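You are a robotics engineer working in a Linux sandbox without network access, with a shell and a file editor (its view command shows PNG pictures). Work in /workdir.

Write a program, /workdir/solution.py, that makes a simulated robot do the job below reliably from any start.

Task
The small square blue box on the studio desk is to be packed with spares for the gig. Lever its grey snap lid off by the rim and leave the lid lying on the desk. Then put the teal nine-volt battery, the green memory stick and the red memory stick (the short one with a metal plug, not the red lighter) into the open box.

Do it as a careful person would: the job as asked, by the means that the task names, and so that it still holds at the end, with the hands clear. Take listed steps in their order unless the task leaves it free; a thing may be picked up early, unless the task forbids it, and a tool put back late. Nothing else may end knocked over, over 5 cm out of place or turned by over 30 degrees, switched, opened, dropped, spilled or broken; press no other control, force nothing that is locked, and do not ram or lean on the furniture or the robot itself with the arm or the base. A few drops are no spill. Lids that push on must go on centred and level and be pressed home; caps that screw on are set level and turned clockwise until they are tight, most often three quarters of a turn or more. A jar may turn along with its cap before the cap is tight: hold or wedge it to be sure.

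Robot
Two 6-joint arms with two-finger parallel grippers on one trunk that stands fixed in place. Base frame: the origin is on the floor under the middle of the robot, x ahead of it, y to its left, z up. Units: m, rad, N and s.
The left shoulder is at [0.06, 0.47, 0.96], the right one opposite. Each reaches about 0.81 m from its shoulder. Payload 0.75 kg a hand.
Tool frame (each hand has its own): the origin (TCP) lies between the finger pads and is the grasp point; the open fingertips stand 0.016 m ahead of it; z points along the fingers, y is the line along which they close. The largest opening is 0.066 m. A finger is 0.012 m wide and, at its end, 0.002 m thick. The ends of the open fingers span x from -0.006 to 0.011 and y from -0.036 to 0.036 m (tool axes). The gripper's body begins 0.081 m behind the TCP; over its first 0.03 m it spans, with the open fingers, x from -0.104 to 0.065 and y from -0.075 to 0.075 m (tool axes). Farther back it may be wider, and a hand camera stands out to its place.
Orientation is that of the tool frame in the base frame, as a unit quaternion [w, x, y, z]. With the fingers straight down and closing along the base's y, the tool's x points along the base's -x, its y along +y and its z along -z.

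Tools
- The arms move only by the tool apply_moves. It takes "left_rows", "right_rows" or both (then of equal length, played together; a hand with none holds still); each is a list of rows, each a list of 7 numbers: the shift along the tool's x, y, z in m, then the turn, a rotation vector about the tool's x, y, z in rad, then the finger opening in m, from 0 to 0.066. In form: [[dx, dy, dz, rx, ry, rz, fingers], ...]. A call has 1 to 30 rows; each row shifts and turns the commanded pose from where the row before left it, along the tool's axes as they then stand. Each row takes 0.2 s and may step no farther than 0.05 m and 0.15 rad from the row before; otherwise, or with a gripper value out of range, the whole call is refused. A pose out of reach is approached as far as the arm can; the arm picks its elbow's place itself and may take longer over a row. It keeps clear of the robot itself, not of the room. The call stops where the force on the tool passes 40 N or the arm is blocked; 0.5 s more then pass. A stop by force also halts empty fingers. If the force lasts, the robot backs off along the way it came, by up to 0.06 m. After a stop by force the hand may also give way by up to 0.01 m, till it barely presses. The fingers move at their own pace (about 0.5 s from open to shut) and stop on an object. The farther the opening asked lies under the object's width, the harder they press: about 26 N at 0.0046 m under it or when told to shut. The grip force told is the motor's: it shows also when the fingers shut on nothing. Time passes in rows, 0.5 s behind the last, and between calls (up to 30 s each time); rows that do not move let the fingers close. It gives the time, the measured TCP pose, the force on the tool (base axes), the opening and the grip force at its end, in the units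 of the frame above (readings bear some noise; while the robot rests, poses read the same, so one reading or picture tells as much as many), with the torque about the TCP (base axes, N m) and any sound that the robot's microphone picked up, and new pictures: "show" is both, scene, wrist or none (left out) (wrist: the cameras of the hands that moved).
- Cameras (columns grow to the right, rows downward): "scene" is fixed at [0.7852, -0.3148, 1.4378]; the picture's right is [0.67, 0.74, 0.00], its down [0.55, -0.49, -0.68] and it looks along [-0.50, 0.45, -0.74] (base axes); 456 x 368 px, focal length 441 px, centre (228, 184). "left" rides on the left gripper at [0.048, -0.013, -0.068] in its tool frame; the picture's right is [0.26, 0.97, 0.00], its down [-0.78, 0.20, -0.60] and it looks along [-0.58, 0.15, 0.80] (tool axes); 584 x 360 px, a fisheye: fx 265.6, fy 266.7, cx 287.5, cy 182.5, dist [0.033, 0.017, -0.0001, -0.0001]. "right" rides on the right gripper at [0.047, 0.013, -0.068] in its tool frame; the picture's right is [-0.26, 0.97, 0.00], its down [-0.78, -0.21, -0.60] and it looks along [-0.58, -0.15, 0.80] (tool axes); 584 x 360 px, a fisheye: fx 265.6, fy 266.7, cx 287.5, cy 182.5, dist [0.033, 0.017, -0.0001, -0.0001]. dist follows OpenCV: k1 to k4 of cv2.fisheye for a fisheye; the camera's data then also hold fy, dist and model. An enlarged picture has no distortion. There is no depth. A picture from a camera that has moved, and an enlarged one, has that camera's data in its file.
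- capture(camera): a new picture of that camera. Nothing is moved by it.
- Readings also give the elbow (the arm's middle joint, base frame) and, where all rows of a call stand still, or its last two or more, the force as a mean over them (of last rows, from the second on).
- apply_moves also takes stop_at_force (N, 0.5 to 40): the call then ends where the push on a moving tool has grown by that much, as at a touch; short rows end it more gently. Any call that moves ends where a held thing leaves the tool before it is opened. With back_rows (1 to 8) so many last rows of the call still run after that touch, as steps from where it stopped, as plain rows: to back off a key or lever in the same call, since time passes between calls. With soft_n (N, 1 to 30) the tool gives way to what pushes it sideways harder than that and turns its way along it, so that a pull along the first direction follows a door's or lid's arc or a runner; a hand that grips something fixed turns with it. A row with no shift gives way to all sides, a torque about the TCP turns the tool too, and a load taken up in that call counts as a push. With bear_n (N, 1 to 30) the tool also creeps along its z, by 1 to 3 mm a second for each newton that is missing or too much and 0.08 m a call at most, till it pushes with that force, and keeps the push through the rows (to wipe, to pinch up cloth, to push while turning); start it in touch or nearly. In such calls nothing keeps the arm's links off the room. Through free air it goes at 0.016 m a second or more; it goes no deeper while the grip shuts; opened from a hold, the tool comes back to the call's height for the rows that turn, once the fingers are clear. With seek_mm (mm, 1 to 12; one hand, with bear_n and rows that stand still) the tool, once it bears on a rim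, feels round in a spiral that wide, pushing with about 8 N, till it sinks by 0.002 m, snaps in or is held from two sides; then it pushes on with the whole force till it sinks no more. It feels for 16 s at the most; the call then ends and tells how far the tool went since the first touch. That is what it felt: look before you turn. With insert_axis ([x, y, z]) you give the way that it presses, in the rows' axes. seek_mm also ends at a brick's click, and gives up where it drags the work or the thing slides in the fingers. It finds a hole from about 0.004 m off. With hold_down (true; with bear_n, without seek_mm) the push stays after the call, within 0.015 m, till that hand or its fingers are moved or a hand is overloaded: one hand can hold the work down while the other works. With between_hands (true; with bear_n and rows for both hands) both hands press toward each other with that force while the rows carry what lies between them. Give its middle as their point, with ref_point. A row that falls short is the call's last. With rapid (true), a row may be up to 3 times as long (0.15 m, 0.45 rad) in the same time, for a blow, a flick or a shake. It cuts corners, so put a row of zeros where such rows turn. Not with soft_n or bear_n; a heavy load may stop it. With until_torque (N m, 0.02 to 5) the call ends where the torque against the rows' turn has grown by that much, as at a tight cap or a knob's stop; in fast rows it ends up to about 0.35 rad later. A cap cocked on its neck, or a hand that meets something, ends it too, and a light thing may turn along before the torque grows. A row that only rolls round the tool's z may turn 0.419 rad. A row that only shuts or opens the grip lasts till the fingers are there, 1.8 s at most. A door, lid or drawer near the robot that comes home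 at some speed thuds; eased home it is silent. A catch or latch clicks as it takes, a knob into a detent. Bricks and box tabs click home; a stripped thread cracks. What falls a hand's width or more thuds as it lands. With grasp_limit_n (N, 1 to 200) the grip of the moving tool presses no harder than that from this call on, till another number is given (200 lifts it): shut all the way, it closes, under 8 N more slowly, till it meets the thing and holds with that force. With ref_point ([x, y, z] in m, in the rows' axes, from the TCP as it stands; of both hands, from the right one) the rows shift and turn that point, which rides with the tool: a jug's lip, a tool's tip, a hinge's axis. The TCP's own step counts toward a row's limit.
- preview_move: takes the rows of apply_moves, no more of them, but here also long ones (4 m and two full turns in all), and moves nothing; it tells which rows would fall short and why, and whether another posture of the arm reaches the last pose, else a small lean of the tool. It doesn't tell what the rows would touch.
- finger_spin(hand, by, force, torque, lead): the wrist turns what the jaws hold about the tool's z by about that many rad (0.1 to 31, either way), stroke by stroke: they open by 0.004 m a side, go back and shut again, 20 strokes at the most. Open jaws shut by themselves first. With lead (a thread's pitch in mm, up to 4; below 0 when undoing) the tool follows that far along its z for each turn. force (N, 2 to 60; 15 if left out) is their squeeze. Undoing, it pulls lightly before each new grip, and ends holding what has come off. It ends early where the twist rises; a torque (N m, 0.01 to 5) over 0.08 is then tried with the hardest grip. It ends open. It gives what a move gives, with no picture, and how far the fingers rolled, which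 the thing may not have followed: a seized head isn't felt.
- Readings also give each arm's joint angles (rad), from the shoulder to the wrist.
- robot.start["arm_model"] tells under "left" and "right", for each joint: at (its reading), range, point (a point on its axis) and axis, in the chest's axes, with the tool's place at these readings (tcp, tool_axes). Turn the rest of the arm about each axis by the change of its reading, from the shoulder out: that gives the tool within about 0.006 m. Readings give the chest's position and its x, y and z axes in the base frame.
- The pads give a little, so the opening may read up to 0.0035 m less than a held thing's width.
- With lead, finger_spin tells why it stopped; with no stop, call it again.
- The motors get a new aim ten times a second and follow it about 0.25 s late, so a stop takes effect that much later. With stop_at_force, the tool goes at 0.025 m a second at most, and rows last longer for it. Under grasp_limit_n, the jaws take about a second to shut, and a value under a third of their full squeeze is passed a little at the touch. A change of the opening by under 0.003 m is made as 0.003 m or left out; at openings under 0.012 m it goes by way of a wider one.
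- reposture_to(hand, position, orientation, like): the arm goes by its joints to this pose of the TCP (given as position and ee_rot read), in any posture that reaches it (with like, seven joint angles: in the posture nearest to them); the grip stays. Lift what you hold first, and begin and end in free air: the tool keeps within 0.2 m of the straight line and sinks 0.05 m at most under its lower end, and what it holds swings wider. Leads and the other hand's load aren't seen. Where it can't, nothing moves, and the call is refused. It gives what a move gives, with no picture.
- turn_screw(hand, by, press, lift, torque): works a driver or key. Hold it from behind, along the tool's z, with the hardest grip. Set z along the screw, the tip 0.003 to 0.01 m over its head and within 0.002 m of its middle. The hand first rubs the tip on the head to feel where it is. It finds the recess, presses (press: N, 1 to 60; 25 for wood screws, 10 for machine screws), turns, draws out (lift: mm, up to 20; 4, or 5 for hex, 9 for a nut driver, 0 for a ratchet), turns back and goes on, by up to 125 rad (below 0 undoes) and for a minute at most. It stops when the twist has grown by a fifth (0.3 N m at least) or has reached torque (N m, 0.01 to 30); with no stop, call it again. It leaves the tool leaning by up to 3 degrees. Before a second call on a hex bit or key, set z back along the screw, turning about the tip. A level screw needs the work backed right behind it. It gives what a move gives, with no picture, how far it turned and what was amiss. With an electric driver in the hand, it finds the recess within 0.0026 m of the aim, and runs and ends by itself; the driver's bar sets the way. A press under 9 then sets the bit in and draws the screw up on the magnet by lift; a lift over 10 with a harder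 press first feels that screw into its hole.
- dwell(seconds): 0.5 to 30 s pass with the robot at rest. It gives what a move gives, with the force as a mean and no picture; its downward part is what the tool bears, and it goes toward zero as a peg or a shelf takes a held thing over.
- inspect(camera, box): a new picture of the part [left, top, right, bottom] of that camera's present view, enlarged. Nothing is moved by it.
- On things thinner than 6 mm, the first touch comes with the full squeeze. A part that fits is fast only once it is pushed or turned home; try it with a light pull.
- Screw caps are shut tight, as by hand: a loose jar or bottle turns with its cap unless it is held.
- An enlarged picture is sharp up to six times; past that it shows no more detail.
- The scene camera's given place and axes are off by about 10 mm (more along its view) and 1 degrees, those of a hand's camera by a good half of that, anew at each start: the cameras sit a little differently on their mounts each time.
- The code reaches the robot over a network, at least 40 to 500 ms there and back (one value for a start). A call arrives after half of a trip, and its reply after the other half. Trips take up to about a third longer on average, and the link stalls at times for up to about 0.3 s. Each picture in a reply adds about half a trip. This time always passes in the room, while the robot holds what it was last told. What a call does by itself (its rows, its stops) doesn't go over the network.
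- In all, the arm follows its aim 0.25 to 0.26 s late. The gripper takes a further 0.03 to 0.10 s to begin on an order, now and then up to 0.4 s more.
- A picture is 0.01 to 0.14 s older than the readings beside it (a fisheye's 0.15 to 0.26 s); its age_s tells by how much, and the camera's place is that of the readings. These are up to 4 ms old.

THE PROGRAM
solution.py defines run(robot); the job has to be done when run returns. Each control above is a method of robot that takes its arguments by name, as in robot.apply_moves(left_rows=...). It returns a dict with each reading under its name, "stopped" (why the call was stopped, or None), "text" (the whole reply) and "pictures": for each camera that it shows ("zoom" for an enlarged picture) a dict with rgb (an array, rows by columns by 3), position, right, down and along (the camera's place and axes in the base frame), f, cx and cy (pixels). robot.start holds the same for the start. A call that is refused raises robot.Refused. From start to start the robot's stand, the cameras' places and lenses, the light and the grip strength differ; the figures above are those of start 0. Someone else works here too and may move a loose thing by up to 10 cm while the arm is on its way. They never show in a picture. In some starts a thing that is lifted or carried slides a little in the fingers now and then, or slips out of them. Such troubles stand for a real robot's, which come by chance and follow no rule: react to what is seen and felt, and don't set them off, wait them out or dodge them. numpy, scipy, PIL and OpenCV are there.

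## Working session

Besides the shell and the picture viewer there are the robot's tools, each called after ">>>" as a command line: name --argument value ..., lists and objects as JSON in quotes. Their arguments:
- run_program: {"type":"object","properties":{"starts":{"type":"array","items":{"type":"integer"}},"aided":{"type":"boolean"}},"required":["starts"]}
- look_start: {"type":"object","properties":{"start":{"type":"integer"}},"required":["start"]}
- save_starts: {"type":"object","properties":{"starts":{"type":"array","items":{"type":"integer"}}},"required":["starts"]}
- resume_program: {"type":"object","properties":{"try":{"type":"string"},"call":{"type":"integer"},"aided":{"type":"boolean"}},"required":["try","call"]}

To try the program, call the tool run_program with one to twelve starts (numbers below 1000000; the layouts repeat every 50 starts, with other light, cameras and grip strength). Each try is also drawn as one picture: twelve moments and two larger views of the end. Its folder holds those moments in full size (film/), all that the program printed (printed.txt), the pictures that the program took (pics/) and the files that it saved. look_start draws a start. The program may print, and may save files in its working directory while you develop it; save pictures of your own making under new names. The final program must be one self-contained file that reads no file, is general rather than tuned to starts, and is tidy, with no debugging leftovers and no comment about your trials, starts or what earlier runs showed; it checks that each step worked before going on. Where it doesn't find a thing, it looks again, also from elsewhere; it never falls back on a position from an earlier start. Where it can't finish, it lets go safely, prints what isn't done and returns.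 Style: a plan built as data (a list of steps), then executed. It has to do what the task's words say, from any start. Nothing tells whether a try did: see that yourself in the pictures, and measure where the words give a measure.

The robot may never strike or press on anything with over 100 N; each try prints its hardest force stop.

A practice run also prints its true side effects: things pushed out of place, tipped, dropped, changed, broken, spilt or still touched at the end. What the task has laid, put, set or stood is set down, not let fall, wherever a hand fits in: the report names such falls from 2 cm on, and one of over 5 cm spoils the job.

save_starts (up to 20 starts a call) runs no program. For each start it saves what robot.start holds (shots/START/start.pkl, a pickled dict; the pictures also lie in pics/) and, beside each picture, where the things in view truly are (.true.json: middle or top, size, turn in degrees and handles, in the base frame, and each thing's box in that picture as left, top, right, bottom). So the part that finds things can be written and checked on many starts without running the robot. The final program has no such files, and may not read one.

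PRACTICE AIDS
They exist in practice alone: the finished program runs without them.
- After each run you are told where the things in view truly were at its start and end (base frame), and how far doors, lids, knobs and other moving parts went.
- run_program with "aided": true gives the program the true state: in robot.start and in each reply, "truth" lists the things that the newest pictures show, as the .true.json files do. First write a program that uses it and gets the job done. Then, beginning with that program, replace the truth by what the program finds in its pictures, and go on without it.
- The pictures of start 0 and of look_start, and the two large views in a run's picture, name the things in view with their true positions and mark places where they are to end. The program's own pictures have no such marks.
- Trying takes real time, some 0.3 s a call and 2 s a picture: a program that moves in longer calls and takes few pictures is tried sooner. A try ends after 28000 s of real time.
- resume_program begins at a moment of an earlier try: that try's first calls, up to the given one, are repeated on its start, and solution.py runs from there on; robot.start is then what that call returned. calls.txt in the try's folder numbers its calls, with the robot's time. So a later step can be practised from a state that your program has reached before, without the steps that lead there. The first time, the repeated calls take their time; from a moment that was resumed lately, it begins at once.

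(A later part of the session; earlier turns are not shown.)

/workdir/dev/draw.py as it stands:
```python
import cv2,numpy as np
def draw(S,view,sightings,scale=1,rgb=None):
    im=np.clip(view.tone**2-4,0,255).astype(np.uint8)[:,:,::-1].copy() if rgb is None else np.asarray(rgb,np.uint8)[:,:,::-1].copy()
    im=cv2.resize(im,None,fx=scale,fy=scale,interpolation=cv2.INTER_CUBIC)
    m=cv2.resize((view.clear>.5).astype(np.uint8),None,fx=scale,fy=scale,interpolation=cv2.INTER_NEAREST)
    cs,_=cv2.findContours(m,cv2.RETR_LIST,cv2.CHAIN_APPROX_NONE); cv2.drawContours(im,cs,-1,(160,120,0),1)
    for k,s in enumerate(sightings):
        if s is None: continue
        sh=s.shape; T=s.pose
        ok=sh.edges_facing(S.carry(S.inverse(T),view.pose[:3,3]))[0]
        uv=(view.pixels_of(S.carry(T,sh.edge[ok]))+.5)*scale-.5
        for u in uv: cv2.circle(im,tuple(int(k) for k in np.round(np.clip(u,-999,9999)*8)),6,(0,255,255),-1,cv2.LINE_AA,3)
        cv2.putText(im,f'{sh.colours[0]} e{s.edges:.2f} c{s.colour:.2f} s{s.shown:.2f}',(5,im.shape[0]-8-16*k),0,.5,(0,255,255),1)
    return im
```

```bash
cd /workdir && sed -n 420,900p src/b_robot.py
```

```text
            aim = shifted(goal, -deeper * UP)
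            self.go({arm: aim}, step=0.006)
            if (arm.tool - aim)[2, 3] > 0.0025:
                break

    def park(self, *arms):
        for arm in arms or self.arms:
            home = pose(aimed(0, 90), [0.3, 0.3 * arm.side, self.desk + 0.24])
            if apart(arm.tool, home) > 0.05:
                self.rise(arm, 0.13)
                arm.level = np.eye(3)
                self.go({arm: home})

    def take_turn(self, arm):
        """Gets the other arm out of the way, and this one high enough to travel."""
        self.park(self.left if arm is self.right else self.right)
        self.rise(arm, 0.12)

    # ---- looking

    def look(self, *arms, reply=None):
        pictures = (reply or {}).get("pictures") or {}
        return {arm: arm.view(pictures.get(arm.name) or self.robot.capture(camera=arm.name)["pictures"][arm.name])
                for arm in arms}

    def scene(self):
        return View(self.robot.capture(camera="scene")["pictures"]["scene"])

    def spot(self, view, thing, expected=None):
        """The thing in this view, near where it is expected or else anywhere on the desk; or None."""
        floor, doubt = (self.desk, 0.018) if thing is BOX else (self.desk + 0.02, 0.045)
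        doubt = doubt if view.fisheye is not None else max(doubt, 0.035)
        stands = lambda seen: abs(seen.pose[2, 3] - floor) < doubt and lean(seen.pose) < 20
        near = expected and best_sighting(view, expected.shape, [expected.pose] * 3, NEAR)
        options = [near] if plausible(near) and stands(near) else []
        if not options or (worth(near) < 0.55 and near.edges < 0.85):
            for shape in (shape for shape in thing.shapes if shape not in self.ruled_out):
                spread = Spread(shape.size[1] / 5, 0.55 * doubt, 0.04, 0.5 if shape.size[0] == shape.size[1] else 2.0)
                seen = best_sighting(view, shape, likely_places(view, shape, floor), spread)
                if convincing(seen) and stands(seen):
                    options.append(seen)
        return max(options, key=worth, default=None)

    def note(self, arm, view, thing, expected=None):
        """Looks for the thing in a hand's view and remembers it where it is seen."""
        seen = self.spot(view, thing, expected or self.known.get(thing))
        if seen is None:
            return None
        if thing is BOX:
            place = arm.level_by(seen.pose)
            view.pose, self.desk = arm.tool @ arm.mount, self.desk + 0.3 * (place[2, 3] - self.desk)
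        else:
            place = pose(seen.pose[:3, :3], carry(seen.pose, seen.shape.middle) - seen.shape.middle)
        self.known[thing] = seen._replace(pose=upright(place))
        return self.known[thing]

    def follow(self, arm, view, thing, before, tolerance):
        """The thing as the hand sees it now, provided that it is still about where it was before."""
        seen = self.note(arm, view, thing, before)
        if seen is None:
            self.known.pop(thing, None)
            raise Setback(f"the {thing.name} is not where it was")
        shift, sight = (seen.pose - before.pose)[:3, 3], unit((seen.pose - view.pose)[:3, 3])
        if np.linalg.norm(shift - 0.5 * (shift @ sight) * sight) > tolerance or seen.shape is not before.shape:
            raise Setback(f"the {thing.name} has moved")
        return seen

    def look_at(self, arm, x, y):
        """Takes the hand to where its camera has this place on the desk in view, and gives that view."""
        for pitch in range(80, 39, -5):
            tool = tips_at(aimed(0, pitch), [x, y, self.desk] - 0.2 * aimed(0, pitch - 10)[:, 2])
            if arm.reaches(tool, 0.055):
                break
        self.take_turn(arm)
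        return self.go({arm: tool}, {arm: 0.06}, pictures=True)[arm]

    def find(self, thing):
        """Where the thing is, as last seen or by looking from one place after another."""
        if thing in self.known:
            return self.known[thing]
        hint = self.spot(self.scene(), thing) or self.known.get(BOX)
        x, y = hint.pose[:2, 3] if hint else (0.45, 0.0)
        places = [(x, y), (x - 0.04, -y), *product((0.44, 0.36, 0.52), (-0.13, 0.13))]
        self.searches[thing] += 1
        for x, y in np.roll(places, -(self.searches[thing] // 3), axis=0):
            arm = self.left if y > 0.02 else self.right
            view = self.look_at(arm, x, y)
            if self.note(arm, view, thing):
                for other in set(self.to_pack) - set(self.known):
                    seen = self.note(arm, view, other)
                    if seen and seen.shown < 0.85:
                        del self.known[other]
                return self.known[thing]
        raise Setback(f"the {thing.name} is nowhere in sight")

    def survey(self):
        """Looks at the box from above and from the scene camera; gives the box and the map of bare desk."""
        x, y = self.find(BOX).pose[:2, 3]
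        view = self.look_at(self.left, x, y + 0.03)
        box = self.note(self.left, view, BOX)
        if box is None:
            del self.known[BOX]
            raise Setback("the box is not where it was")
        scene = self.scene()
        from_afar = self.spot(scene, BOX, box)
        return box, bare_desk([(view, box)] + ([(scene, from_afar)] if from_afar else []))

    # ---- steps: getting ready

    def calibrate(self):
        """Finds where each hand's camera sits, from the fingertips' outlines at several openings."""
        shots = {arm: [] for arm in self.arms}
        for opening, shift in ((0.06, 0.0), (0.045, -0.02), (0.025, -0.02)):
            reply = self.drive({arm: shifted(arm.command, [shift, 0, 0.005]) for arm in self.arms},
                               dict.fromkeys(self.arms, opening), rest=3, pictures=True)
            for arm in self.arms:
                shots[arm].append((View(reply["pictures"][arm.name]), arm.width))
        for arm in self.arms:
            mount, share = fit_mount(shots[arm], inverse(arm.reading) @ shots[arm][-1][0].pose)
            if share < 0.55:
                raise Setback(f"the {arm.name} camera does not show its fingertips clearly")
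            arm.mount = mount

    # ---- steps: the lid

    def open_box(self):
        box, bare = self.survey()
        if box.shape is SHUT_BOX:
            wedge, pusher = levers(self.left, self.right, box)
            self.close_in(wedge, pusher)
            was_sprung, self.sprung = self.sprung, False
            if not was_sprung:
                self.spring_snap(wedge, pusher)
            self.slide_lid(wedge, pusher)
            bite = overhang(wedge, pusher)
            self.lever_up(wedge)
            self.lay_lid(wedge, bite, bare)
        elif not self.lid_lies_on_desk():
            self.sweep_lid_clear()
        if not self.lid_lies_on_desk():
            raise Setback("the lid is not lying on the desk")
        self.ruled_out.add(SHUT_BOX)

    def close_in(self, *both):
        """Brings a left fingertip under the near rim and the right ones onto the far rim, looking on the way."""
        for k, places in enumerate(TO_THE_RIMS):
            views = self.go({lever.arm: lever.at(*place) for lever, place in zip(both, places)},
                            {lever.arm: lever.opening for lever in both}, step=0.012 if k else 0.04, pictures=True)
            tolerance = 0.05 if k == 0 else 0.025 if self.sprung else 0.012
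            for lever in both:
                lever.box = self.follow(lever.arm, views[lever.arm], BOX, lever.box, tolerance)

    def spring_snap(self, wedge, pusher):
        """Bears on the far rim, against the finger braced under the near one, and lifts till the snap lets go.

        Both fingertips are kept just over the height at which they began, so that the box neither is held
        down nor tips.
        """
        heights = np.array([wedge.tip[2], pusher.tip[2]]) + 0.0015
        while -wedge.lead[1] - pusher.lead[1] < HARDEST_BEARING:
            wedge_low, pusher_low = heights - [wedge.tip[2], pusher.tip[2]]
            slack = np.clip(0.010 - wedge.lead[2], 0, 0.007) * (wedge_low > 0)
            self.drive({self.left: wedge.advanced(0.0012, 0.001 + slack + np.clip(0.6 * wedge_low, -0.002, 0.002)),
                        self.right: pusher.advanced(0.0012, np.clip(0.001 + 2 * pusher_low, -0.003, 0.005))},
                       {arm: arm.width for arm in self.arms}, rest=1)
            if self.sprung or overhang(wedge, pusher) > LEAST_BITE:
                return
        raise Setback("the lid's snap did not let go")

    def slide_lid(self, wedge, pusher):
        """Brings the sprung lid out over the left fingertip; if it still sits on its lip, it is lifted off that."""
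        if overhang(wedge, pusher) < 0.005:
            middle = np.array([(wedge.tip[1] - pusher.tip[1]) / 2, 0])
            for near, far in OFF_THE_LIP:
                self.go({self.left: wedge.at(*near + middle), self.right: pusher.at(*far - middle)},
                        {self.left: wedge.opening, self.right: pusher.opening}, step=0.005)
        for _ in range(5):
            if overhang(wedge, pusher) > LEAST_BITE:
                return
            self.drive({self.right: pusher.advanced(0.003, 0)}, rest=1)
        raise Setback("the lid does not slide")

    def lever_up(self, wedge):
        """Pinches the freed rim and lifts it, so that the lid swings up about its far edge and comes away."""
        left, right = self.arms
        self.go({right: shifted(right.tool, 0.02 * UP)}, step=0.02)
        self.go({right: backed_off(shifted(right.tool, 0.04 * UP), 0.05)})
        self.set_jaws(left, 0.034)
        self.set_jaws(left, 0.0)
        left.load = Load(LID, None, PINCHED_RIM, wedge.pitch, left.tool)
        self.rise(left, 0.108, step=0.008)
        self.check_load(left, BOX_LID)

    def lay_lid(self, wedge, bite, bare):
        """Sets the lid's low edge on a bare spot, lowers the rim on the finger under it and draws that out."""
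        left, (along, back, _) = self.left, wedge.axes.T
        spot = next((s for s in bare_spots(bare, 0.05, 0.11 * back) if max(s @ back, abs(s @ along)) > 0.09), None)
        if spot is None:
            raise Setback("there is no room for the lid")
        out = LID.size[1] / 2 - bite
        edge_drop = (LID.size[1] - bite) * np.sin(np.radians(wedge.pitch + 3))
        down = shifted(wedge.at(out, 0, left.width), spot)
        self.go({left: shifted(down, (left.tool - down)[2, 3] * UP)}, step=0.02)
        self.check_load(left, BOX_LID)
        self.go({left: shifted(down, edge_drop * UP)}, step=0.012)
        left.load = None
        self.set_jaws(left, 0.03)
        lowered = shifted(wedge.at(out + 0.006, 0.003), spot)
        self.go({left: lowered}, {left: wedge.opening}, step=0.006)
        self.go({left: shifted(lowered, 0.05 * back)}, step=0.01)
        self.go({left: shifted(lowered, 0.07 * back + 0.025 * UP)}, step=0.015)
        self.known[BOX_LID] = Sighting(LID, shifted(wedge.frame, spot), 1, 1, 1)
        self.known[BOX] = wedge.box._replace(shape=OPEN_BOX)

    def sweep_lid_clear(self):
        left, frame = self.left, squared(self.known[BOX].pose)
        rotation = aimed(0, max(left.steepest(frame[:3, 3], 0), 50))
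        for k, (out, height) in enumerate(OVER_THE_BOX):
            self.go({left: frame @ tips_at(rotation, [0, out, height])}, {left: 0.002}, step=0.008 if k else 0.03)

    def lid_lies_on_desk(self):
        box, _ = self.survey()
        lid = self.note(self.left, self.look(self.left)[self.left], BOX_LID)
        if box.shape is OPEN_BOX and lid and lid.edges > 0.65:
            return 0.065 < apart(lid.pose, box.pose) < 0.21 and abs((lid.pose - box.pose)[2, 3]) < 0.025
        self.known.pop(BOX_LID, None)
        return False

    # ---- steps: the spares

    def pack(self, thing):
        inside = thing in self.handled and thing not in self.known and self.look_into_box(self.left, thing)
        if not inside:
            if self.packer(thing) is None:
                self.pass_over(thing)
            arm, grip = self.packer(thing) or (None, None)
            if arm is None:
                raise Setback(f"no hand reaches both the {thing.name} and the box")
            self.pick(arm, thing, grip)
            self.lower_into_box(arm, thing)
            inside = self.look_into_box(arm, thing)
        if not inside:
            raise Setback(f"the {thing.name} is not seen in the box")
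        self.bed += thing.shapes[0].size[2]
        self.to_pack.remove(thing)

    def obstacles(self):
        return [solid for thing in (BOX, BOX_LID) if thing in self.known
                for solid in self.known[thing].shape.solids(self.known[thing].pose)]

    def needs_other_grip(self, thing):
        """Where the fingers have twice failed to get at its sides, the thing is next taken by its ends."""
        return self.failed_grips[thing] % 3 == 2

    def packer(self, thing):
        """The arm and grip with which the thing can go straight into the box, or None."""
        box, item = self.find(BOX), self.find(thing)
        options = [(arm, packing_grip(arm, item, box)) for arm in self.arms if not self.needs_other_grip(thing)]
        options = [(arm, grip) for arm, grip in options if grip and not crowded(item, grip, self.obstacles())]
        return max(options, key=lambda option: option[1].pitch, default=None)

    def pick(self, arm, thing, grip):
        """Closes in on the thing, looking on the way, and lifts it. After a failed grip: narrower and deeper."""
        item, failed = self.known[thing], self.failed_grips[thing]
        width, azimuth = grip_width(item, grip), heading(item.pose) + grip.angle
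        opening = min(width + (0.012 if failed else 0.022), FULL_OPENING)
        self.take_turn(arm)
        for distance, tolerance in ((0.11, 0.035), (0.06, 0.02), (0.028, 0.012), (0.012, 0.008), (0, 0.008)):
            self.failed_grips[thing] = failed + (distance < 0.02)
            goal = backed_off(grip_pose(item, grip), distance - 0.002 * min(failed, 2))
            view = self.go({arm: goal}, {arm: opening}, step=0.04 if distance > 0.1 else 0.012,
                           within=None if distance else 0.003, pictures=True)[arm]
            item = self.follow(arm, view, thing, item, tolerance)
            half_turns = round(wrapped(azimuth - heading(item.pose) - grip.angle) / 180)
            grip = grip._replace(angle=grip.angle + 180 * half_turns)
            if arm.is_borne and (arm.tool - goal)[2, 3] > 0.014:
                raise Setback(f"the fingers do not get at the {thing.name}")
        if arm.is_borne:
            self.go({arm: shifted(arm.tool, 0.001 * UP)})
        in_tool = inverse(arm.tool) @ item.pose @ pose(yawed(wrapped(grip.angle, 90)))
        in_tool = shifted(in_tool, [0, -carry(in_tool, item.shape.middle)[1], 0])
        arm.load = Load(item.shape, in_tool, width, grip.pitch, arm.tool)
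        self.handled.add(thing)
        del self.known[thing]
        self.set_jaws(arm, 0.0)
        if not arm.holds(width):
            raise Setback(f"the fingers missed the {thing.name}")
        del self.failed_grips[thing]
        self.rise(arm, max(0.082, arm.tool[2, 3] - self.desk + 0.025), step=0.015)
        self.check_load(arm, thing)

    def check_load(self, arm, thing, view=None):
        """Makes sure that the thing is still held, sees how it lies in the fingers and masks it in the view."""
        if not arm.holds(arm.load.width):
            raise Setback(f"the {thing.name} slipped out of the fingers")
        if view:
            seen = best_sighting(view, arm.load.shape, [arm.tool @ arm.load.in_tool] * 3, IN_HAND)
            if plausible(seen):
                arm.load = arm.load._replace(in_tool=inverse(arm.tool) @ seen.pose)
            view.hide(arm.load.shape.solids(arm.tool @ arm.load.in_tool, 0.002))

    def let_go(self, arm):
        self.set_jaws(arm, min(arm.load.width + 0.007, FULL_OPENING))
        left_at = Sighting(arm.load.shape, arm.tool @ arm.load.in_tool, 1, 1, 1)
        arm.load = None
        self.rise(arm, 0.09)
        return left_at

    def pass_over(self, thing):
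        """One hand moves the thing to a bare spot from which a hand can pack it."""
        box, bare = self.survey()
        item, sides = self.find(thing), (90, 270) if self.needs_other_grip(thing) else (0, 90, 180, 270)
        grips = {arm: best_grip(arm, item, self.obstacles(), sides) for arm in self.arms}
        options = [option for arm, packer in product(self.arms, self.arms) if grips[arm]
                   for option in relays(arm, grips[arm], item, packer, box, bare)]
        if not options:
            del self.known[thing]
            self.failed_grips[thing] += self.needs_other_grip(thing)
            raise Setback(f"the {thing.name} cannot be brought within reach")
        _, arm, grip, place, rotation = max(options, key=lambda option: option.merit)
        self.pick(arm, thing, grip)
        view = self.go({arm: resting(arm.load, rotation, np.r_[place[:2], self.desk + 0.06])},
                       step=0.025, pictures=True)[arm]
        self.check_load(arm, thing, view)
        goal = resting(arm.load, rotation, np.r_[place[:2], self.desk])
        self.go({arm: shifted(goal, 0.015 * UP)}, step=0.012)
        self.touch_down(arm, goal)
        self.check_load(arm, thing)
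        left_at = self.let_go(arm)
        self.known[thing] = left_at._replace(pose=upright(left_at.pose))

    def lower_into_box(self, arm, thing):
        box, depth = self.known[BOX], RIM - self.bed
        for distance, tolerance in ((0.035, 0.04), (0, 0.012)):
            goal = box.pose @ packing_pose(arm, arm.load, box.pose, self.bed)
            view = self.go({arm: backed_off(shifted(goal, (depth + 0.012) * UP), distance)},
                           step=0.025 if distance else 0.012, pictures=True)[arm]
            self.check_load(arm, thing, view)
            box = self.follow(arm, view, BOX, box, tolerance)
        goal = box.pose @ packing_pose(arm, arm.load, box.pose, self.bed)
        self.go({arm: shifted(goal, (depth + 0.002) * UP)}, step=0.008, within=0.0025)
        self.go({arm: goal}, step=0.008, within=0.003)
        self.check_load(arm, thing)
        self.let_go(arm)

    def look_into_box(self, arm, thing):
        """The thing as a hand sees it inside the box, below the rim; or None."""
        place = self.find(BOX).pose[:3, 3]
        azimuth = arm.bearing(place)
        tool = tips_at(aimed(azimuth, max(arm.steepest(place + 0.04 * UP, azimuth), 50)), place + 0.085 * UP)
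        self.take_turn(arm)
        view = self.go({arm: shifted(tool, yawed(azimuth) @ [-0.015, 0, 0])}, {arm: 0.062}, pictures=True)[arm]
        box = self.follow(arm, view, BOX, self.known[BOX], 0.04).pose
        view.hide(near_walls(box, view.pose[:3, 3]))
        guesses = [box @ pose(yawed(yaw), self.bed * UP) for yaw in range(0, 360, 45)]
        seen = max((best_sighting(view, shape, guesses, IN_BOX) for shape in thing.shapes), key=worth)
        middle = carry(inverse(box) @ seen.pose, seen.shape.middle)
        return seen if plausible(seen) and abs(middle[:2]).max() < INNER_HALF and -0.01 < middle[2] < RIM + 0.005 else None

    # ---- after a setback

    def recover(self):
        """Puts back what is still held and draws the hands out from wherever they are."""
        for arm in self.arms:
            if arm.load:
                self.drive({arm: arm.reading}, rest=3)
                if arm.holds_something and apart(arm.tool, arm.load.taken_at) > 0.012:
                    self.rise(arm, 0.085)
                    self.go({arm: shifted(arm.load.taken_at, 0.04 * UP)}, step=0.025)
                    self.go({arm: arm.load.taken_at}, step=0.008)
                if arm.holds_something:
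                    self.set_jaws(arm, min(arm.width + 0.01, FULL_OPENING))
                arm.load = None
        sideways = [arm for arm in self.arms if arm.tool[2, 3] < self.desk + 0.1 and abs(arm.tool[2, 1]) > 0.5]
        if sideways:
            self.drive({arm: arm.reading for arm in sideways}, {arm: max(arm.opening, 0.04) for arm in sideways}, rest=2)
            self.go({arm: shifted(arm.tool, 0.045 * arm.tool[:3, 2] * [-1, -1, -0.3]) for arm in sideways}, step=0.015)
        for arm in self.arms:
            self.rise(arm, 0.13)


Step = namedtuple("Step", "what action things")
TRIES = 8
PLAN = [
    Step("find where the hand cameras sit", Job.calibrate, ()),
    Step("lever the lid off and lay it on the desk", Job.open_box, ()),
    Step("put the battery into the box", Job.pack, (NINE_VOLT,)),
    Step("put the green memory stick into the box", Job.pack, (GREEN,)),
    Step("put the red memory stick into the box", Job.pack, (RED,)),
    Step("take the hands clear", Job.park, ()),
]


def attempt(job, what, action, things=()):
    try:
        action(job, *things)
        return True
    except (Setback, job.robot.Refused) as setback:
        print(f"{what}: {setback}")
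        return False


def carry_out(job, step):
    for _ in range(TRIES):
        if attempt(job, *step):
            return True
        any(attempt(job, "draw back", Job.recover) for _ in range(3))
    return False


def run(robot):
    job = Job(robot)
    for k, step in enumerate(PLAN):
        if not carry_out(job, step):
            attempt(job, *PLAN[-1])
            print("Not done:", "; ".join(left.what for left in PLAN[k:-1]))
            return
    print("Done.")
```

```bash
cd /workdir && cat src/a_vision.py
```

```text
"""Lever the lid off the blue box, lay it on the desk and pack the spares into the box.

Things are found by fitting block models to the pictures. Each hand works from what its own
camera sees, close to the target, since the joint readings alone are not exact enough.
"""
from collections import Counter, namedtuple
from itertools import product

import cv2
import numpy as np
from scipy.optimize import least_squares
from scipy.spatial.transform import Rotation

# ---------------------------------------------------------------- geometry

UP = np.array([0.0, 0.0, 1.0])


def unit(v):
    v = np.asarray(v, float)
    return v / (np.linalg.norm(v, axis=-1, keepdims=True) + 1e-12)


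def ramp(x, zero, one):
    return np.clip((x - zero) / (one - zero), 0, 1)


def turn(rotvec):
    return Rotation.from_rotvec(rotvec).as_matrix()


def yawed(degrees):
    return turn(np.radians(degrees) * UP)


def pose(rotation=None, position=(0, 0, 0)):
    T = np.eye(4)
    T[:3, :3] = np.eye(3) if rotation is None else rotation
    T[:3, 3] = position
    return T


def inverse(T):
    return pose(T[:3, :3].T, -T[:3, :3].T @ T[:3, 3])


def carry(T, points):
    return np.asarray(points) @ T[:3, :3].T + T[:3, 3]


def shifted(T, by):
    return pose(T[:3, :3], T[:3, 3] + by)


def nudged(T, x):
    """T shifted by x[:3] and turned about its own origin by the rotation vector x[3:]."""
    return pose(turn(x[3:]) @ T[:3, :3], T[:3, 3] + x[:3])


def twist(A, B):
    """The nudge that takes A to B."""
    return np.r_[B[:3, 3] - A[:3, 3], Rotation.from_matrix(B[:3, :3] @ A[:3, :3].T).as_rotvec()]


def heading(T):
    return np.degrees(np.arctan2(T[1, 0], T[0, 0]))


def lean(T):
    return np.degrees(np.arccos(np.clip(T[2, 2], -1, 1)))


def upright(T):
    return pose(yawed(heading(T)), T[:3, 3])


def apart(A, B):
    return np.linalg.norm(A[:3, 3] - B[:3, 3])


def wrapped(degrees, period=360):
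    return (degrees + period / 2) % period - period / 2


def grid(*axes):
    return np.stack(np.meshgrid(*axes, indexing="ij"), -1)


def cuboid(low, high):
    """A convex solid as (normals, offsets) of its bounding planes."""
    return np.vstack([np.eye(3), -np.eye(3)]), np.r_[high, -np.asarray(low, float)]


def moved_solid(T, solid):
    normals = solid[0] @ T[:3, :3].T
    return normals, solid[1] + normals @ T[:3, 3]


def ray_hits(eye, rays, solid):
    normals, offsets = solid
    rate = rays @ normals.T
    t = (offsets - normals @ eye) / np.where(abs(rate) < 1e-9, 1e-9, rate)
    return np.where(rate < 0, t, 0).max(-1) < np.where(rate >= 0, t, np.inf).min(-1)


# ---------------------------------------------------------------- the things

# How well a pixel suits a colour, from log(R/G), log(G/B) and its brightness.
COLOURS = {
    "teal": lambda a, b, v: ramp(a, 0.3, -0.2) * ramp(abs(b), 0.25, 0.12) * ramp(v, 20, 45),
    "green": lambda a, b, v: ramp(a, 0.25, -0.05) * ramp(b, 0.12, 0.3),
    "red": lambda a, b, v: ramp(a * (1 + 1.5 * ramp(v, 140, 210)), 0.45, 1.35) * ramp(abs(b), 0.45, 0.25) * ramp(v, 15, 30),
    "metal": lambda a, b, v: ramp(abs(a - 0.2), 0.75, 0.4) * ramp(b, 0.25, 0.1),
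    "grey": lambda a, b, v: ramp(abs(a - 0.42), 0.5, 0.25) * ramp(abs(b - 0.15), 0.24, 0.1),
    "blue": lambda a, b, v: ramp(b + 0.25 * a, 0.02, -0.14) * ramp(v, 130, 90),
}


class Shape:
    """Coloured blocks (low corner, high corner, colour; in mm) as points on their edges and faces.

    The origin is the middle of the underside. The first block gives the telling colour.
    A busy shape has print or inner edges that must not be taken for its outline.
    """

    def __init__(self, *blocks, rounding=0.0, busy=False):
        self.rounding, self.busy = rounding / 1000, busy
        self.colours = [colour for _, _, colour in blocks]
        self.blocks = [(np.array(low) / 1000, np.array(high) / 1000) for low, high, _ in blocks]
        self.size = np.max([b[1] for b in self.blocks], 0) - np.min([b[0] for b in self.blocks], 0)
        self.middle = self.size[2] / 2 * UP
        self.corners = np.vstack([grid(*zip(*block)).reshape(-1, 3) for block in self.blocks])
        spacing, axes, edges, faces = self.size[0] / 15, np.eye(3), [], []
        for k, (low, high) in enumerate(self.blocks):
            mid, half = (low + high) / 2, np.diag(high - low) / 2
            for i, j, m in ((0, 1, 2), (1, 2, 0), (2, 0, 1)):
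                along = self._steps(2 * half[i, i] / spacing)
                for s, t in grid((-1, 1), (-1, 1)).reshape(-1, 2):
                    edges += [(k, mid + s * half[j] + t * half[m] + u * half[i], axes[i], s * axes[j], t * axes[m])
                              for u in along]
                across = grid(self._steps(half[j, j] / spacing / 1.3), self._steps(half[m, m] / spacing / 1.3))
                faces += [(k, mid + s * half[i] + 0.9 * (u * half[j] + v * half[m]), s * axes[i])
                          for s in (-1, 1) for u, v in across.reshape(-1, 2)]
        edges = [e for e in edges if not self._covered(e[0], e[1])]
        faces = [f for f in faces if not self._covered(f[0], f[1])]
        self.edge_block, self.edge, self.edge_way, self.edge_side_a, self.edge_side_b = map(np.array, zip(*edges))
        self.face_block, self.face, self.face_normal = map(np.array, zip(*faces))

    @staticmethod
    def _steps(count):
        count = int(round(count))
        return (2 * np.arange(count) + 1) / max(count, 1) - 1

    def _covered(self, own, point):
        return any(k != own and (point > low - 1e-5).all() and (point < high + 1e-5).all()
                   for k, (low, high) in enumerate(self.blocks))

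    def solids(self, T, margin=0.0):
        return [moved_solid(T, cuboid(low - margin, high + margin)) for low, high in self.blocks]

    def edges_facing(self, eye):
        """Which edge points show from these eyes, and which of them lie on the first block's outline."""
        view = unit(eye[..., None, :] - self.edge)
        a, b = (view * self.edge_side_a).sum(-1), (view * self.edge_side_b).sum(-1)
        return (a * b < 0) | (np.minimum(a, b) > 0.25), (a * b < 0) & (self.edge_block == 0)

    def overrun(self, view, pixels, normals, gap):
        """How surely the shape's own colour goes on to both sides of these edge pixels."""
        if not self.busy:
            return 0.0
        sides = [view.sample(view.colour[self.colours[0]], pixels + side * gap * normals) for side in (-1, 1)]
        return ramp(np.minimum(*sides), 0.6, 0.9)

    def rounded_edges(self, eye):
        """Where the edge points appear from this eye, as the edges are not sharp."""
        diagonal = self.edge_side_a + self.edge_side_b
        tangent = unit(np.cross(self.edge_way, eye - self.edge))
        outward = (tangent * diagonal).sum(1, keepdims=True)
        return self.edge + self.rounding * (np.where(abs(outward) > 1, tangent * np.sign(outward), unit(diagonal))
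                                            - diagonal)


def stick(colour):
    return Shape(((-26, -9, 0), (14, 9, 8), colour), ((14, -6, 1.7), (26, 6, 6.3), "metal"), rounding=1.5)


SHUT_BOX = Shape(((-35, -35, 0), (35, 35, 42), "blue"), ((-36, -36, 42), (36, 36, 64), "grey"))
OPEN_BOX = Shape(((-35, -35, 0), (35, 35, 42), "blue"), ((-33, -33, 42), (33, 33, 42.1), "blue"), busy=True)
LID = Shape(((-36, -36, 0), (36, 36, 22), "grey"))
BATTERY = Shape(((-22.5, -13, 0), (22.5, 13, 17), "teal"), busy=True)
BATTERY_ON_EDGE = Shape(((-22.5, -8.5, 0), (22.5, 8.5, 26), "teal"), busy=True)
GREEN_STICK, RED_STICK = stick("green"), stick("red")

# ---------------------------------------------------------------- the gripper

TIP_Z, TIP_BACK, TIP_FRONT = 0.016, -0.0025, 0.0078
TIP = np.array([(TIP_BACK + TIP_FRONT) / 2, 0, TIP_Z])
FLARE_FRONT, FLARE_BACK, FLARE_OUT, FLARE_IN = 0.198, 0.347, 0.436, 0.09


def finger_solids(opening, margin=0.0015):
    solids = []
    for s in (-1, 1):
        normals = np.array([[0, -s, -FLARE_IN], [0, s, FLARE_OUT], [1, 0, FLARE_FRONT],
                            [-1, 0, FLARE_BACK], [0, 0, 1]])
        offsets = np.array([-opening / 2, opening / 2 + 0.0005, TIP_FRONT, -TIP_BACK, 0])
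        near, far = sorted([s * (opening / 2 + 0.002), s * (opening / 2 + 0.036)])
        solids += [(normals, offsets + normals[:, 2] * TIP_Z + margin),
                   cuboid([-0.03, near, -0.09], [0.022, far, -0.034])]
    return solids


def finger_outline(opening, eye):
    """Points and directions along those edges of the fingertips that the hand's camera sees."""
    lines = []
    for s in (-1, 1):
        front, back = (np.array([x, opening / 2 - 0.0001, TIP_Z]) for x in (TIP_FRONT, TIP_BACK))
        outer, inner = np.array([FLARE_FRONT, FLARE_OUT, -1]), np.array([-FLARE_BACK, FLARE_IN, -1])
        ridge = front + [0, 0.0003, 0]
        own = [(ridge + 0.002 * outer, ridge + 0.025 * outer, 14)]
        if s * eye[1] < opening / 2 - 0.008:
            own += [(0.85 * front + 0.15 * back, 0.15 * front + 0.85 * back, 8),
                    (back + 0.002 * inner, back + 0.035 * inner, 14)]
        lines += [(p * [1, s, 1], q * [1, s, 1], n) for p, q, n in own]
    return (np.vstack([np.linspace(p, q, n) for p, q, n in lines]),
            np.vstack([np.tile(unit(q - p), (n, 1)) for p, q, n in lines]))


# ---------------------------------------------------------------- pictures

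class View:
    """A picture, its lens, the camera's pose and a mask of what is not hidden in it."""

    def __init__(self, picture):
        rgb = np.asarray(picture["rgb"], np.float32)
        self.size = np.array(rgb.shape[1::-1])
        self.focal = np.array([picture["f"], picture.get("fy", picture["f"])], float)
        self.centre = np.array([picture["cx"], picture["cy"]], float)
        self.fisheye = np.array(picture["dist"], float) if picture.get("model") == "fisheye" else None
        u, _, v = np.linalg.svd(np.array([picture["right"], picture["down"], picture["along"]], float).T)
        self.pose = pose(u @ v, picture["position"])
        self.tone = cv2.GaussianBlur(np.sqrt(rgb + 4), (0, 0), 0.7)
        smooth = cv2.GaussianBlur(rgb, (0, 0), 1.0)
        r, g, b = np.log(smooth + 8).transpose(2, 0, 1)
        self.hue = (r - g, g - b, smooth.mean(2))
        self.colour = {name: suits(*self.hue).astype(np.float32) for name, suits in COLOURS.items()}
        self.clear = np.zeros(rgb.shape[:2], np.float32)
        self.clear[3:-3, 3:-3] = 1
        if self.fisheye is not None:
            self.clear *= np.linalg.norm((self._pixels(1) - self.centre) / self.focal, axis=-1) < 1.13

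    def _pixels(self, stride):
        return grid(*(np.arange((stride - 1) / 2, n, stride) for n in self.size)).transpose(1, 0, 2)

    def _bent(self, angle):
        return 1 + sum(k * angle ** (2 * i + 2) for i, k in enumerate(self.fisheye) if abs(k) > 1e-3)

    def hide(self, solids):
        """Masks out solids, given in the base frame."""
        rays = self.rays(self._pixels(2)) @ self.pose[:3, :3].T
        hidden = np.any([ray_hits(self.pose[:3, 3], rays, solid) for solid in solids], 0)
        self.clear *= 1 - cv2.resize(hidden.astype(np.uint8), tuple(self.size), interpolation=cv2.INTER_NEAREST)

    def project(self, points):
        """Pixels of points given in the camera's frame."""
        if self.fisheye is None:
            return self.centre + self.focal * points[..., :2] / np.maximum(points[..., 2:], 1e-4)
        radius = np.hypot(points[..., :1], points[..., 1:2]) + 1e-12
        angle = np.arctan2(radius, points[..., 2:])
        return self.centre + self.focal * points[..., :2] * (angle * self._bent(angle) / radius)

    def pixels_of(self, points):
        """Pixels of points given in the base frame."""
        return self.project(carry(inverse(self.pose), points))

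    def rays(self, pixels):
        q = (pixels - self.centre) / self.focal
        if self.fisheye is None:
            return unit(np.concatenate([q, np.ones_like(q[..., :1])], -1))
        angle = radius = np.linalg.norm(q, axis=-1, keepdims=True) + 1e-12
        for _ in range(6):
            angle = radius / self._bent(angle)
        return np.concatenate([q / radius * np.sin(angle), np.cos(angle)], -1)

    @staticmethod
    def sample(image, pixels):
        flat = np.asarray(pixels, np.float32).reshape(-1, 2)
        padded = np.concatenate([flat, np.zeros((-len(flat) % 1024, 2), np.float32)]).reshape(-1, 1024, 2)
        values = cv2.remap(image, padded, None, cv2.INTER_LINEAR, borderMode=cv2.BORDER_REPLICATE)
        return values.reshape((-1,) + image.shape[2:])[:len(flat)].reshape(pixels.shape[:-1] + image.shape[2:])

    def edge_pixels(self, points, ways):
        """Pixels of edge points (camera's frame), and the edges' normals in the picture."""
        pixels = self.project(points)
        along = unit(self.project(points + 1e-4 * ways) - pixels)
        return pixels, along[..., ::-1] * [-1, 1]

    def step_across(self, pixels, normals, gap):
        a, b = self.sample(self.tone, pixels + gap * normals), self.sample(self.tone, pixels - gap * normals)
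        return np.linalg.norm(a - b, axis=-1)

    def nearest_edges(self, pixels, normals, reach):
        """Where the likeliest edge lies along each normal, and how strong it is."""
        s = np.arange(-reach - 1.5, reach + 1.51, 0.5)
        line = pixels[:, None] + s[None, :, None] * normals[:, None]
        along = normals[:, None, ::-1] * [1, -1]
        profile = sum(self.sample(self.tone, line + side * along) for side in (-1.5, 0, 1.5)) / 3
        slope, s = np.linalg.norm(profile[:, 4:] - profile[:, :-4], axis=2), s[2:-2]
        peak = (slope[:, 1:-1] >= slope[:, :-2]) & (slope[:, 1:-1] >= slope[:, 2:])
        best = (peak * np.sqrt(slope[:, 1:-1]) * np.exp(-0.5 * (s[1:-1] / reach) ** 2)).argmax(1) + 1
        before, at, after = (slope[np.arange(len(best)), best + k] for k in (-1, 0, 1))
        offset = s[best] + np.clip(0.25 * (before - after) / (before - 2 * at + after - 1e-9), -0.25, 0.25)
        return pixels + offset[:, None] * normals, at * peak.any(1)


def fit_mount(shots, nominal):
    """The camera's pose on the hand, from (view, opening) pairs that show the fingertips."""
    span = np.arange(-0.017, 0.0171, 0.001)
    offsets, rotation, score = grid(span, span, span[::2]).reshape(-1, 3), nominal[:3, :3], 0
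    for view, opening in shots:
        points, ways = (a[::2] for a in finger_outline(opening, nominal[:3, 3]))
        pixels, normals = view.edge_pixels((points - nominal[:3, 3] - offsets[:, None]) @ rotation, ways @ rotation)
        score = score + np.sqrt(np.minimum(view.step_across(pixels, normals, 2.0), 5)).mean(1)
    x = np.r_[offsets[np.argmax(score)], 0, 0, 0]
    for reach in (5, 3, 2, 1.5):
        mount, matches, total = nudged(nominal, x), [], 0
        for view, opening in shots:
            points, ways = finger_outline(opening, mount[:3, 3])
            pixels, normals = view.edge_pixels(carry(inverse(mount), points), ways @ mount[:3, :3])
            found, strength = view.nearest_edges(pixels, normals, reach)
            matches.append((view, *(a[strength > 0.5] for a in (points, found, normals))))
            total += len(points)

        def misses(x):
            back = inverse(nudged(nominal, x))
            return np.concatenate([((view.project(carry(back, p)) - q) * n).sum(1) for view, p, q, n in matches]
                                  + [40 * x[3:]])

        result = least_squares(misses, x, loss="cauchy", f_scale=reach / 4, x_scale=[1e-3] * 3 + [1e-2] * 3)
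        x = result.x
    return nudged(nominal, x), (abs(result.fun[:-3]) < 0.7).sum() / total


# ---------------------------------------------------------------- finding things in a picture

Sighting = namedtuple("Sighting", "shape pose edges colour shown")
Spread = namedtuple("Spread", "side height tilt yaw")
CELL = 0.007
WORK_AREA = grid(np.arange(0.2, 0.75, CELL), np.arange(-0.45, 0.45, CELL), [0.0])[:, :, 0]
IN_REACH = np.hypot(WORK_AREA[..., 0] - 0.06, abs(WORK_AREA[..., 1]) - 0.47) < 0.72


class Poses:
    """Many poses of one shape (rotations, and places of its middle), weighed against one view at once."""

    def __init__(self, view, shape, rotations, middles):
        self.view, self.shape = view, shape
        self.rotations, self.middles = view.pose[:3, :3].T @ rotations, carry(inverse(view.pose), middles)
        self.eyes = shape.middle - (self.middles[:, None] @ self.rotations)[:, 0]

    def _turned(self, vectors):
        return vectors @ self.rotations.transpose(0, 2, 1)

    def _placed(self, points):
        return self._turned(points - self.shape.middle) + self.middles[:, None]

    def colour(self):
        """How well the faces' colours suit, and the share of the shape that is in sight."""
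        view, shape = self.view, self.shape
        pixels = view.project(self._placed(shape.face))
        facing = np.maximum((unit(self.eyes[:, None] - shape.face) * shape.face_normal).sum(-1), 0)
        seen, colour = facing * view.sample(view.clear, pixels), 1.0
        for k, name in enumerate(shape.colours):
            own = shape.face_block == k
            suits = (seen[:, own] * view.sample(view.colour[name], pixels[:, own])).sum(1)
            colour = colour * ((suits + 0.1) / (seen[:, own].sum(1) + 0.2)) ** (0.3 if k else 1)
        return colour, seen.sum(1) / (facing.sum(1) + 1e-9)

    def edges(self, gap):
        """How much the picture changes across the shape's edges."""
        view, shape, some = self.view, self.shape, slice(None, None, 2)
        pixels, normals = view.edge_pixels(self._placed(shape.edge[some]), self._turned(shape.edge_way[some]))
        facing, outline = (mask[:, some] for mask in shape.edges_facing(self.eyes))
        seen = facing * view.sample(view.clear, pixels)
        steps = np.sqrt(np.minimum(view.step_across(pixels, normals, gap) / 4, 1))
        steps = steps - 1.5 * outline * shape.overrun(view, pixels, normals, gap + 2)
        return (seen * steps).sum(1) / (seen.sum(1) + 3)


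def anneal(view, shape, guess, spread, rng):
    """A rough pose near the guess, by drawing ever closer around the best poses so far."""
    middle = carry(guess, shape.middle)
    sight = middle - view.pose[:3, 3]
    sigma = np.array([spread.side, spread.side, spread.height, spread.tilt, spread.tilt, spread.yaw])
    ways = np.array([[1, 0, 0], [0, 1, 0], unit(sight) / max(abs(unit(sight)[2]), 0.4)])
    best = np.zeros((1, 6))
    for scale, count in ((1, 500), (0.5, 250), (0.3, 200), (0.15, 150), (0.08, 120)):
        x = np.vstack([best, best[rng.integers(len(best), size=count)] + scale * rng.normal(size=(count, 6))])
        d = x * sigma
        rotations = turn(d[:, 3:] * [1, 1, 0]) @ turn(d[:, 3:] * UP) @ guess[:3, :3]
        middles = middle + d[:, :3] @ ways
        gap = max(1.3, 0.6 * scale * spread.side * view.focal[0] / np.linalg.norm(sight))
        poses = Poses(view, shape, rotations, middles)
        colour, shown = poses.colour()
        merit = (poses.edges(gap) + 0.6 * colour) * shown ** 0.15 - 0.015 * (x[:, 2:5] ** 2).sum(1)
        order = np.argsort(-merit)[:max(3, int(20 * scale))]
        best, top = x[order], order[0]
    return pose(rotations[top], middles[top] - rotations[top] @ shape.middle), merit[top]


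def refine(view, shape, rough, level, spread):
    """Fits the shape's edges to the picture's; its tilt is held loosely to that of `level`."""
    centred, back = rough @ pose(None, shape.middle), inverse(view.pose)
    at = lambda x: nudged(centred, x) @ pose(None, -shape.middle)
    x, matched = np.zeros(6), np.zeros(1)
    for reach in (4, 2.5, 1.5):
        seen_as = back @ at(x)
        eye = inverse(seen_as)[:3, 3]
        points = shape.rounded_edges(eye)
        pixels, normals = view.edge_pixels(carry(seen_as, points), shape.edge_way @ seen_as[:3, :3].T)
        facing, outline = shape.edges_facing(eye)
        usable = facing & (view.sample(view.clear, pixels) > 0.99)
        if usable.sum() < 12:
            return Sighting(shape, rough, 0.0, 0.0, 0.0)
        points, normals = points[usable], normals[usable]
        found, strength = view.nearest_edges(pixels[usable], normals, reach)
        weight = ramp(strength, 0.25, 1.0)

        def misses(x):
            T = at(x)
            off = ((view.project(carry(back @ T, points)) - found) * normals).sum(1)
            return np.r_[off * weight, 15 * x[:3], 1.2 * (T[:3, 2] - level[:3, 2]) / spread.tilt]

        result = least_squares(misses, x, loss="soft_l1", f_scale=reach / 6, x_scale=[1e-3] * 3 + [1e-2] * 3)
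        x, matched = result.x, weight * (abs(result.fun[:-6]) < 0.9 * weight)
        matched = matched - outline[usable] * shape.overrun(view, pixels[usable], normals, 4)
    T = at(x)
    colour, shown = Poses(view, shape, T[None, :3, :3], carry(T, shape.middle)[None]).colour()
    return Sighting(shape, T, matched.mean(), colour[0], shown[0])


def worth(sighting):
    return sighting.edges * sighting.colour * sighting.shown ** 0.15 if sighting else 0.0


def plausible(sighting):
    """Good enough for a thing that is expected there."""
    return sighting is not None and sighting.edges > 0.55 and sighting.colour > 0.2 and sighting.shown > 0.2


def convincing(sighting):
    return plausible(sighting) and worth(sighting) > 0.42 and sighting.shown > 0.3


def likely_places(view, shape, floor, count=10):
    """Poses on the level `floor` where a patch of the shape's colour and size stands out."""
    places, cells = WORK_AREA + floor * UP, shape.size[0] / CELL
    colour, shown = Poses(view, shape, np.eye(3)[None], places.reshape(-1, 3) + shape.middle).colour()
    suits = (colour * ramp(shown, 0.1, 0.5)).reshape(places.shape[:2])
    tone = (15 * view.sample(view.tone, view.pixels_of(places + 2 * shape.middle))).astype(np.uint8)
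    oddness = np.linalg.norm(tone - cv2.medianBlur(tone, 2 * int(0.6 * cells) + 1).astype(float), axis=2)
    oddness = cv2.GaussianBlur(ramp(oddness, 4, 25), (0, 0), cells / 6)
    response = IN_REACH * suits * oddness * (1 + 2 * np.maximum(suits - cv2.GaussianBlur(suits, (0, 0), cells / 2), 0))
    window = np.ones((2 * int(cells / 3) + 1,) * 2, np.uint8)
    peaks = np.argwhere((response == cv2.dilate(response, window)) & (response > 0.02))
    peaks = peaks[np.argsort(-response[tuple(peaks.T)])][:count]
    return [pose(None, places[i, j]) for i, j in peaks]


def best_sighting(view, shape, guesses, spread):
    rng = np.random.default_rng(0)
    rough = sorted(((*anneal(view, shape, guess, spread, rng), guess) for guess in guesses), key=lambda r: -r[1])
    return max((refine(view, shape, T, guess, spread) for T, _, guess in rough[:3]), key=worth, default=None)
```

```bash
cd /workdir && cat dev/hook.py && cat dev/tr.sh && cat dev/sum.py && ls runs | tail -20
```

```text
# ======== development hook
import sys as _sys, pickle as _pk, time as _tm
_sys.path.insert(0,'/workdir/dev')
from draw import draw as _draw
np.set_printoptions(precision=1,suppress=True,linewidth=200)
class _NS: pass
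_S=_NS(); _S.carry=carry; _S.inverse=inverse
_log=open('trace.txt','w'); _st=dict(n=0,k=0,truth='')
def _p(*a): print(f"[{_st['n']}]",*a,file=_log,flush=True)
def _i(v): return ','.join(f'{k*1e3:.0f}' for k in v)
class _Robot:
    def __init__(s,r): s.r=r; s.start=r.start; s.Refused=r.Refused
    def __getattr__(s,name):
        def f(**kw):
            r=getattr(s.r,name)(**kw); _st['n']+=1
            _st['F']={a:r.get(a+'_ft_force') for a in('left','right')}
            if r.get('heard') or r.get('stopped'): _p('   HEARD',r.get('heard'),r.get('stopped'))
            if r.get('truth'):
                ts=[f"{t['name'].split()[-1]} {np.round(np.array(t['centre'])*1e3).astype(int).tolist()} y{t['yaw']:.0f} t{t['tilt']}" for t in r['truth'] if t['name'][:4] in('ear ','nine','memo')]
                new=[t for t in ts if t not in _st['truth']]
                if new: _p('      TRUE',' | '.join(new)); _st['truth']=ts
            return r
        return f
def _wrap(name):
    f=getattr(Job,name)
    def g(self,*a,**k):
        _p('==',name,*[getattr(x,'name',x if isinstance(x,Grip) else '') for x in a]); return f(self,*a,**k)
    setattr(Job,name,g)
for _n in 'survey close_in spring_snap slide_lid lever_up lay_lid sweep_lid_clear lid_lies_on_desk pick let_go pass_over lower_into_box look_into_box recover'.split():
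    if hasattr(Job,_n): _wrap(_n)
_drive=Job.drive
def _d(self,commands,*a,**k):
    r={}
    try: r=_drive(self,commands,*a,**k); return r
    except Setback as e: _p('   STOP',e); raise
    finally: _p('  ',' '.join(f"{x.name[0]} {_i(x.reading[:3,3])} lag {_i((x.reading-x.command)[:3,3])} w{x.width*1e3:.1f} f{x.squeeze:.0f} F{np.linalg.norm(_st['F'][x.name]):.0f}" for x in commands))
Job.drive=_d
_go=Job.go
def _g(self,goals,*a,**k):
    r=_go(self,goals,*a,**k)
    _p('      err',*[_i((x.tool-g)[:3,3]) for x,g in goals.items()])
    return r
Job.go=_g
_bs=best_sighting
def best_sighting(view,shape,guesses,spread):
    s=_bs(view,shape,guesses,spread); _st['k']+=1
    name=[k for k,v in globals().items() if v is shape][0]
    tag=f"v{_st['n']:03d}_{_st['k']:03d}_{name}"
    if s is not None:
        _p(f"      {tag} {'near' if spread is NEAR else 'hand' if spread is IN_HAND else 'inbox' if spread is IN_BOX else 'wide'} e{s.edges:.2f} c{s.colour:.2f} s{s.shown:.2f} at {_i(s.pose[:3,3])} yaw{heading(s.pose):.0f} lean{lean(s.pose):.0f} d {_i((s.pose-guesses[0])[:3,3])}")
    cv2.imwrite(tag+'.jpg',_draw(_S,view,[s],1,view.rgb),[cv2.IMWRITE_JPEG_QUALITY,88])
    _pk.dump(dict(pic=view.pic,pose=view.pose,clear=view.clear>.5,shape=name,guesses=guesses,spread=tuple(spread),got=s and s[1:]),open(tag+'.pkl','wb'))
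    return s
_vi=View.__init__
def _v(self,picture): _vi(self,picture); self.rgb=picture['rgb']; self.pic=picture
View.__init__=_v
_fm=fit_mount
def fit_mount(shots,nominal):
    T,q=_fm(shots,nominal); _p('   mount',(T-nominal)[:3,3]*1e3,round(q,2)); return T,q
_bd=bare_desk
def bare_desk(s):
    b=_bd(s); _st['k']+=1
    ims=[np.clip(v.sample(np.asarray(v.rgb,np.float32),v.pixels_of(x.pose[:3,3]+DESK_PATCH))*v.sample(v.clear,v.pixels_of(x.pose[:3,3]+DESK_PATCH))[...,None],0,255).astype(np.uint8)[:,:,::-1] for v,x in s]
    cv2.imwrite(f"bare{_st['n']:03d}.png",np.hstack([cv2.cvtColor((b*255).astype(np.uint8),cv2.COLOR_GRAY2BGR)]+ims)); return b
_run=run
def run(robot):
    pics=robot.start.get('pictures') or {}; robot.start['pictures']=pics
    for c in('left','right'):
        if c not in pics: pics[c]=robot.capture(camera=c)['pictures'][c]
    t=_tm.process_time(); _run(_Robot(robot)); _p('cpu',_tm.process_time()-t)
#!/bin/bash
# tr.sh RUN from to width : compact trace
f=$(ls -d /workdir/runs/$1*|head -1)/trace.txt
awk -v a=${2:-0} -v b=${3:-9999} '{n=substr($1,2)+0} n>=a&&n<=b' $f | sed -e 's/  */ /g' -e 's/\[ /[/g' -e 's/ \]/]/g' -e 's/, /,/g' | awk '{ if ($2=="err") {$1=""; printf "%s", $0} else if ($2=="TRUE") {$1="";$2=""; printf "\n  T%s", $0} else printf "\n%s",$0 } END{print ""}' | sed -E 's/^\[[0-9]+\] v([0-9]+_[0-9]+)_/ v\1 /' | cut -c1-${4:-200}
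import sys,glob,re
for pat in sys.argv[1:]:
  for d in sorted(glob.glob(f'/workdir/runs/{pat}*')):
    try: L=open(d+'/trace.txt').read().splitlines()
    except FileNotFoundError: continue
    print('==',d.split('/')[-1],L[-1][:22])
    true={}; sec=''; prev=''; n=0
    for l in L:
        m=re.match(r'\[(\d+)\]\s+(.*)',l); c,t=m.group(1),m.group(2)
        if t.startswith('TRUE'):
            for x in t[5:].split(' | '): true[x.split()[0]]=x.replace(', ',',')
        elif t.startswith('=='):
            if sec=='spring_snap': print('  after',c,true.get('box'),true.get('lid'),'| steps',n)
            if sec=='lever_up': print('  lifted',c,true.get('box'),true.get('lid'))
            sec=t.split()[1]; n=0
        elif t.startswith('HEARD'):
            if 'pop' in t: print('  pop',c,'before:',re.sub(r' w\S+ f\d+','',prev),true.get('box','')[-8:])
            elif not(sec=='lever_up' and 'left the tool' in t): print('  ',c,sec,t[:90])
        elif re.match(r'[lr] \d',t): prev=t; n+=1
    try:
        for l in open(d+'/printed.txt'): print('  >',l.strip()[:130])
    except FileNotFoundError: pass
052_start20
052_start21
052_start22
052_start23
052_start24
052_start25
052_start26
052_start27
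052_start28
052_start29
053_start25
053_start26
054_start26
055_start26
056_start26
057_start20
057_start26
057_start28
058_start28
059_start28
```

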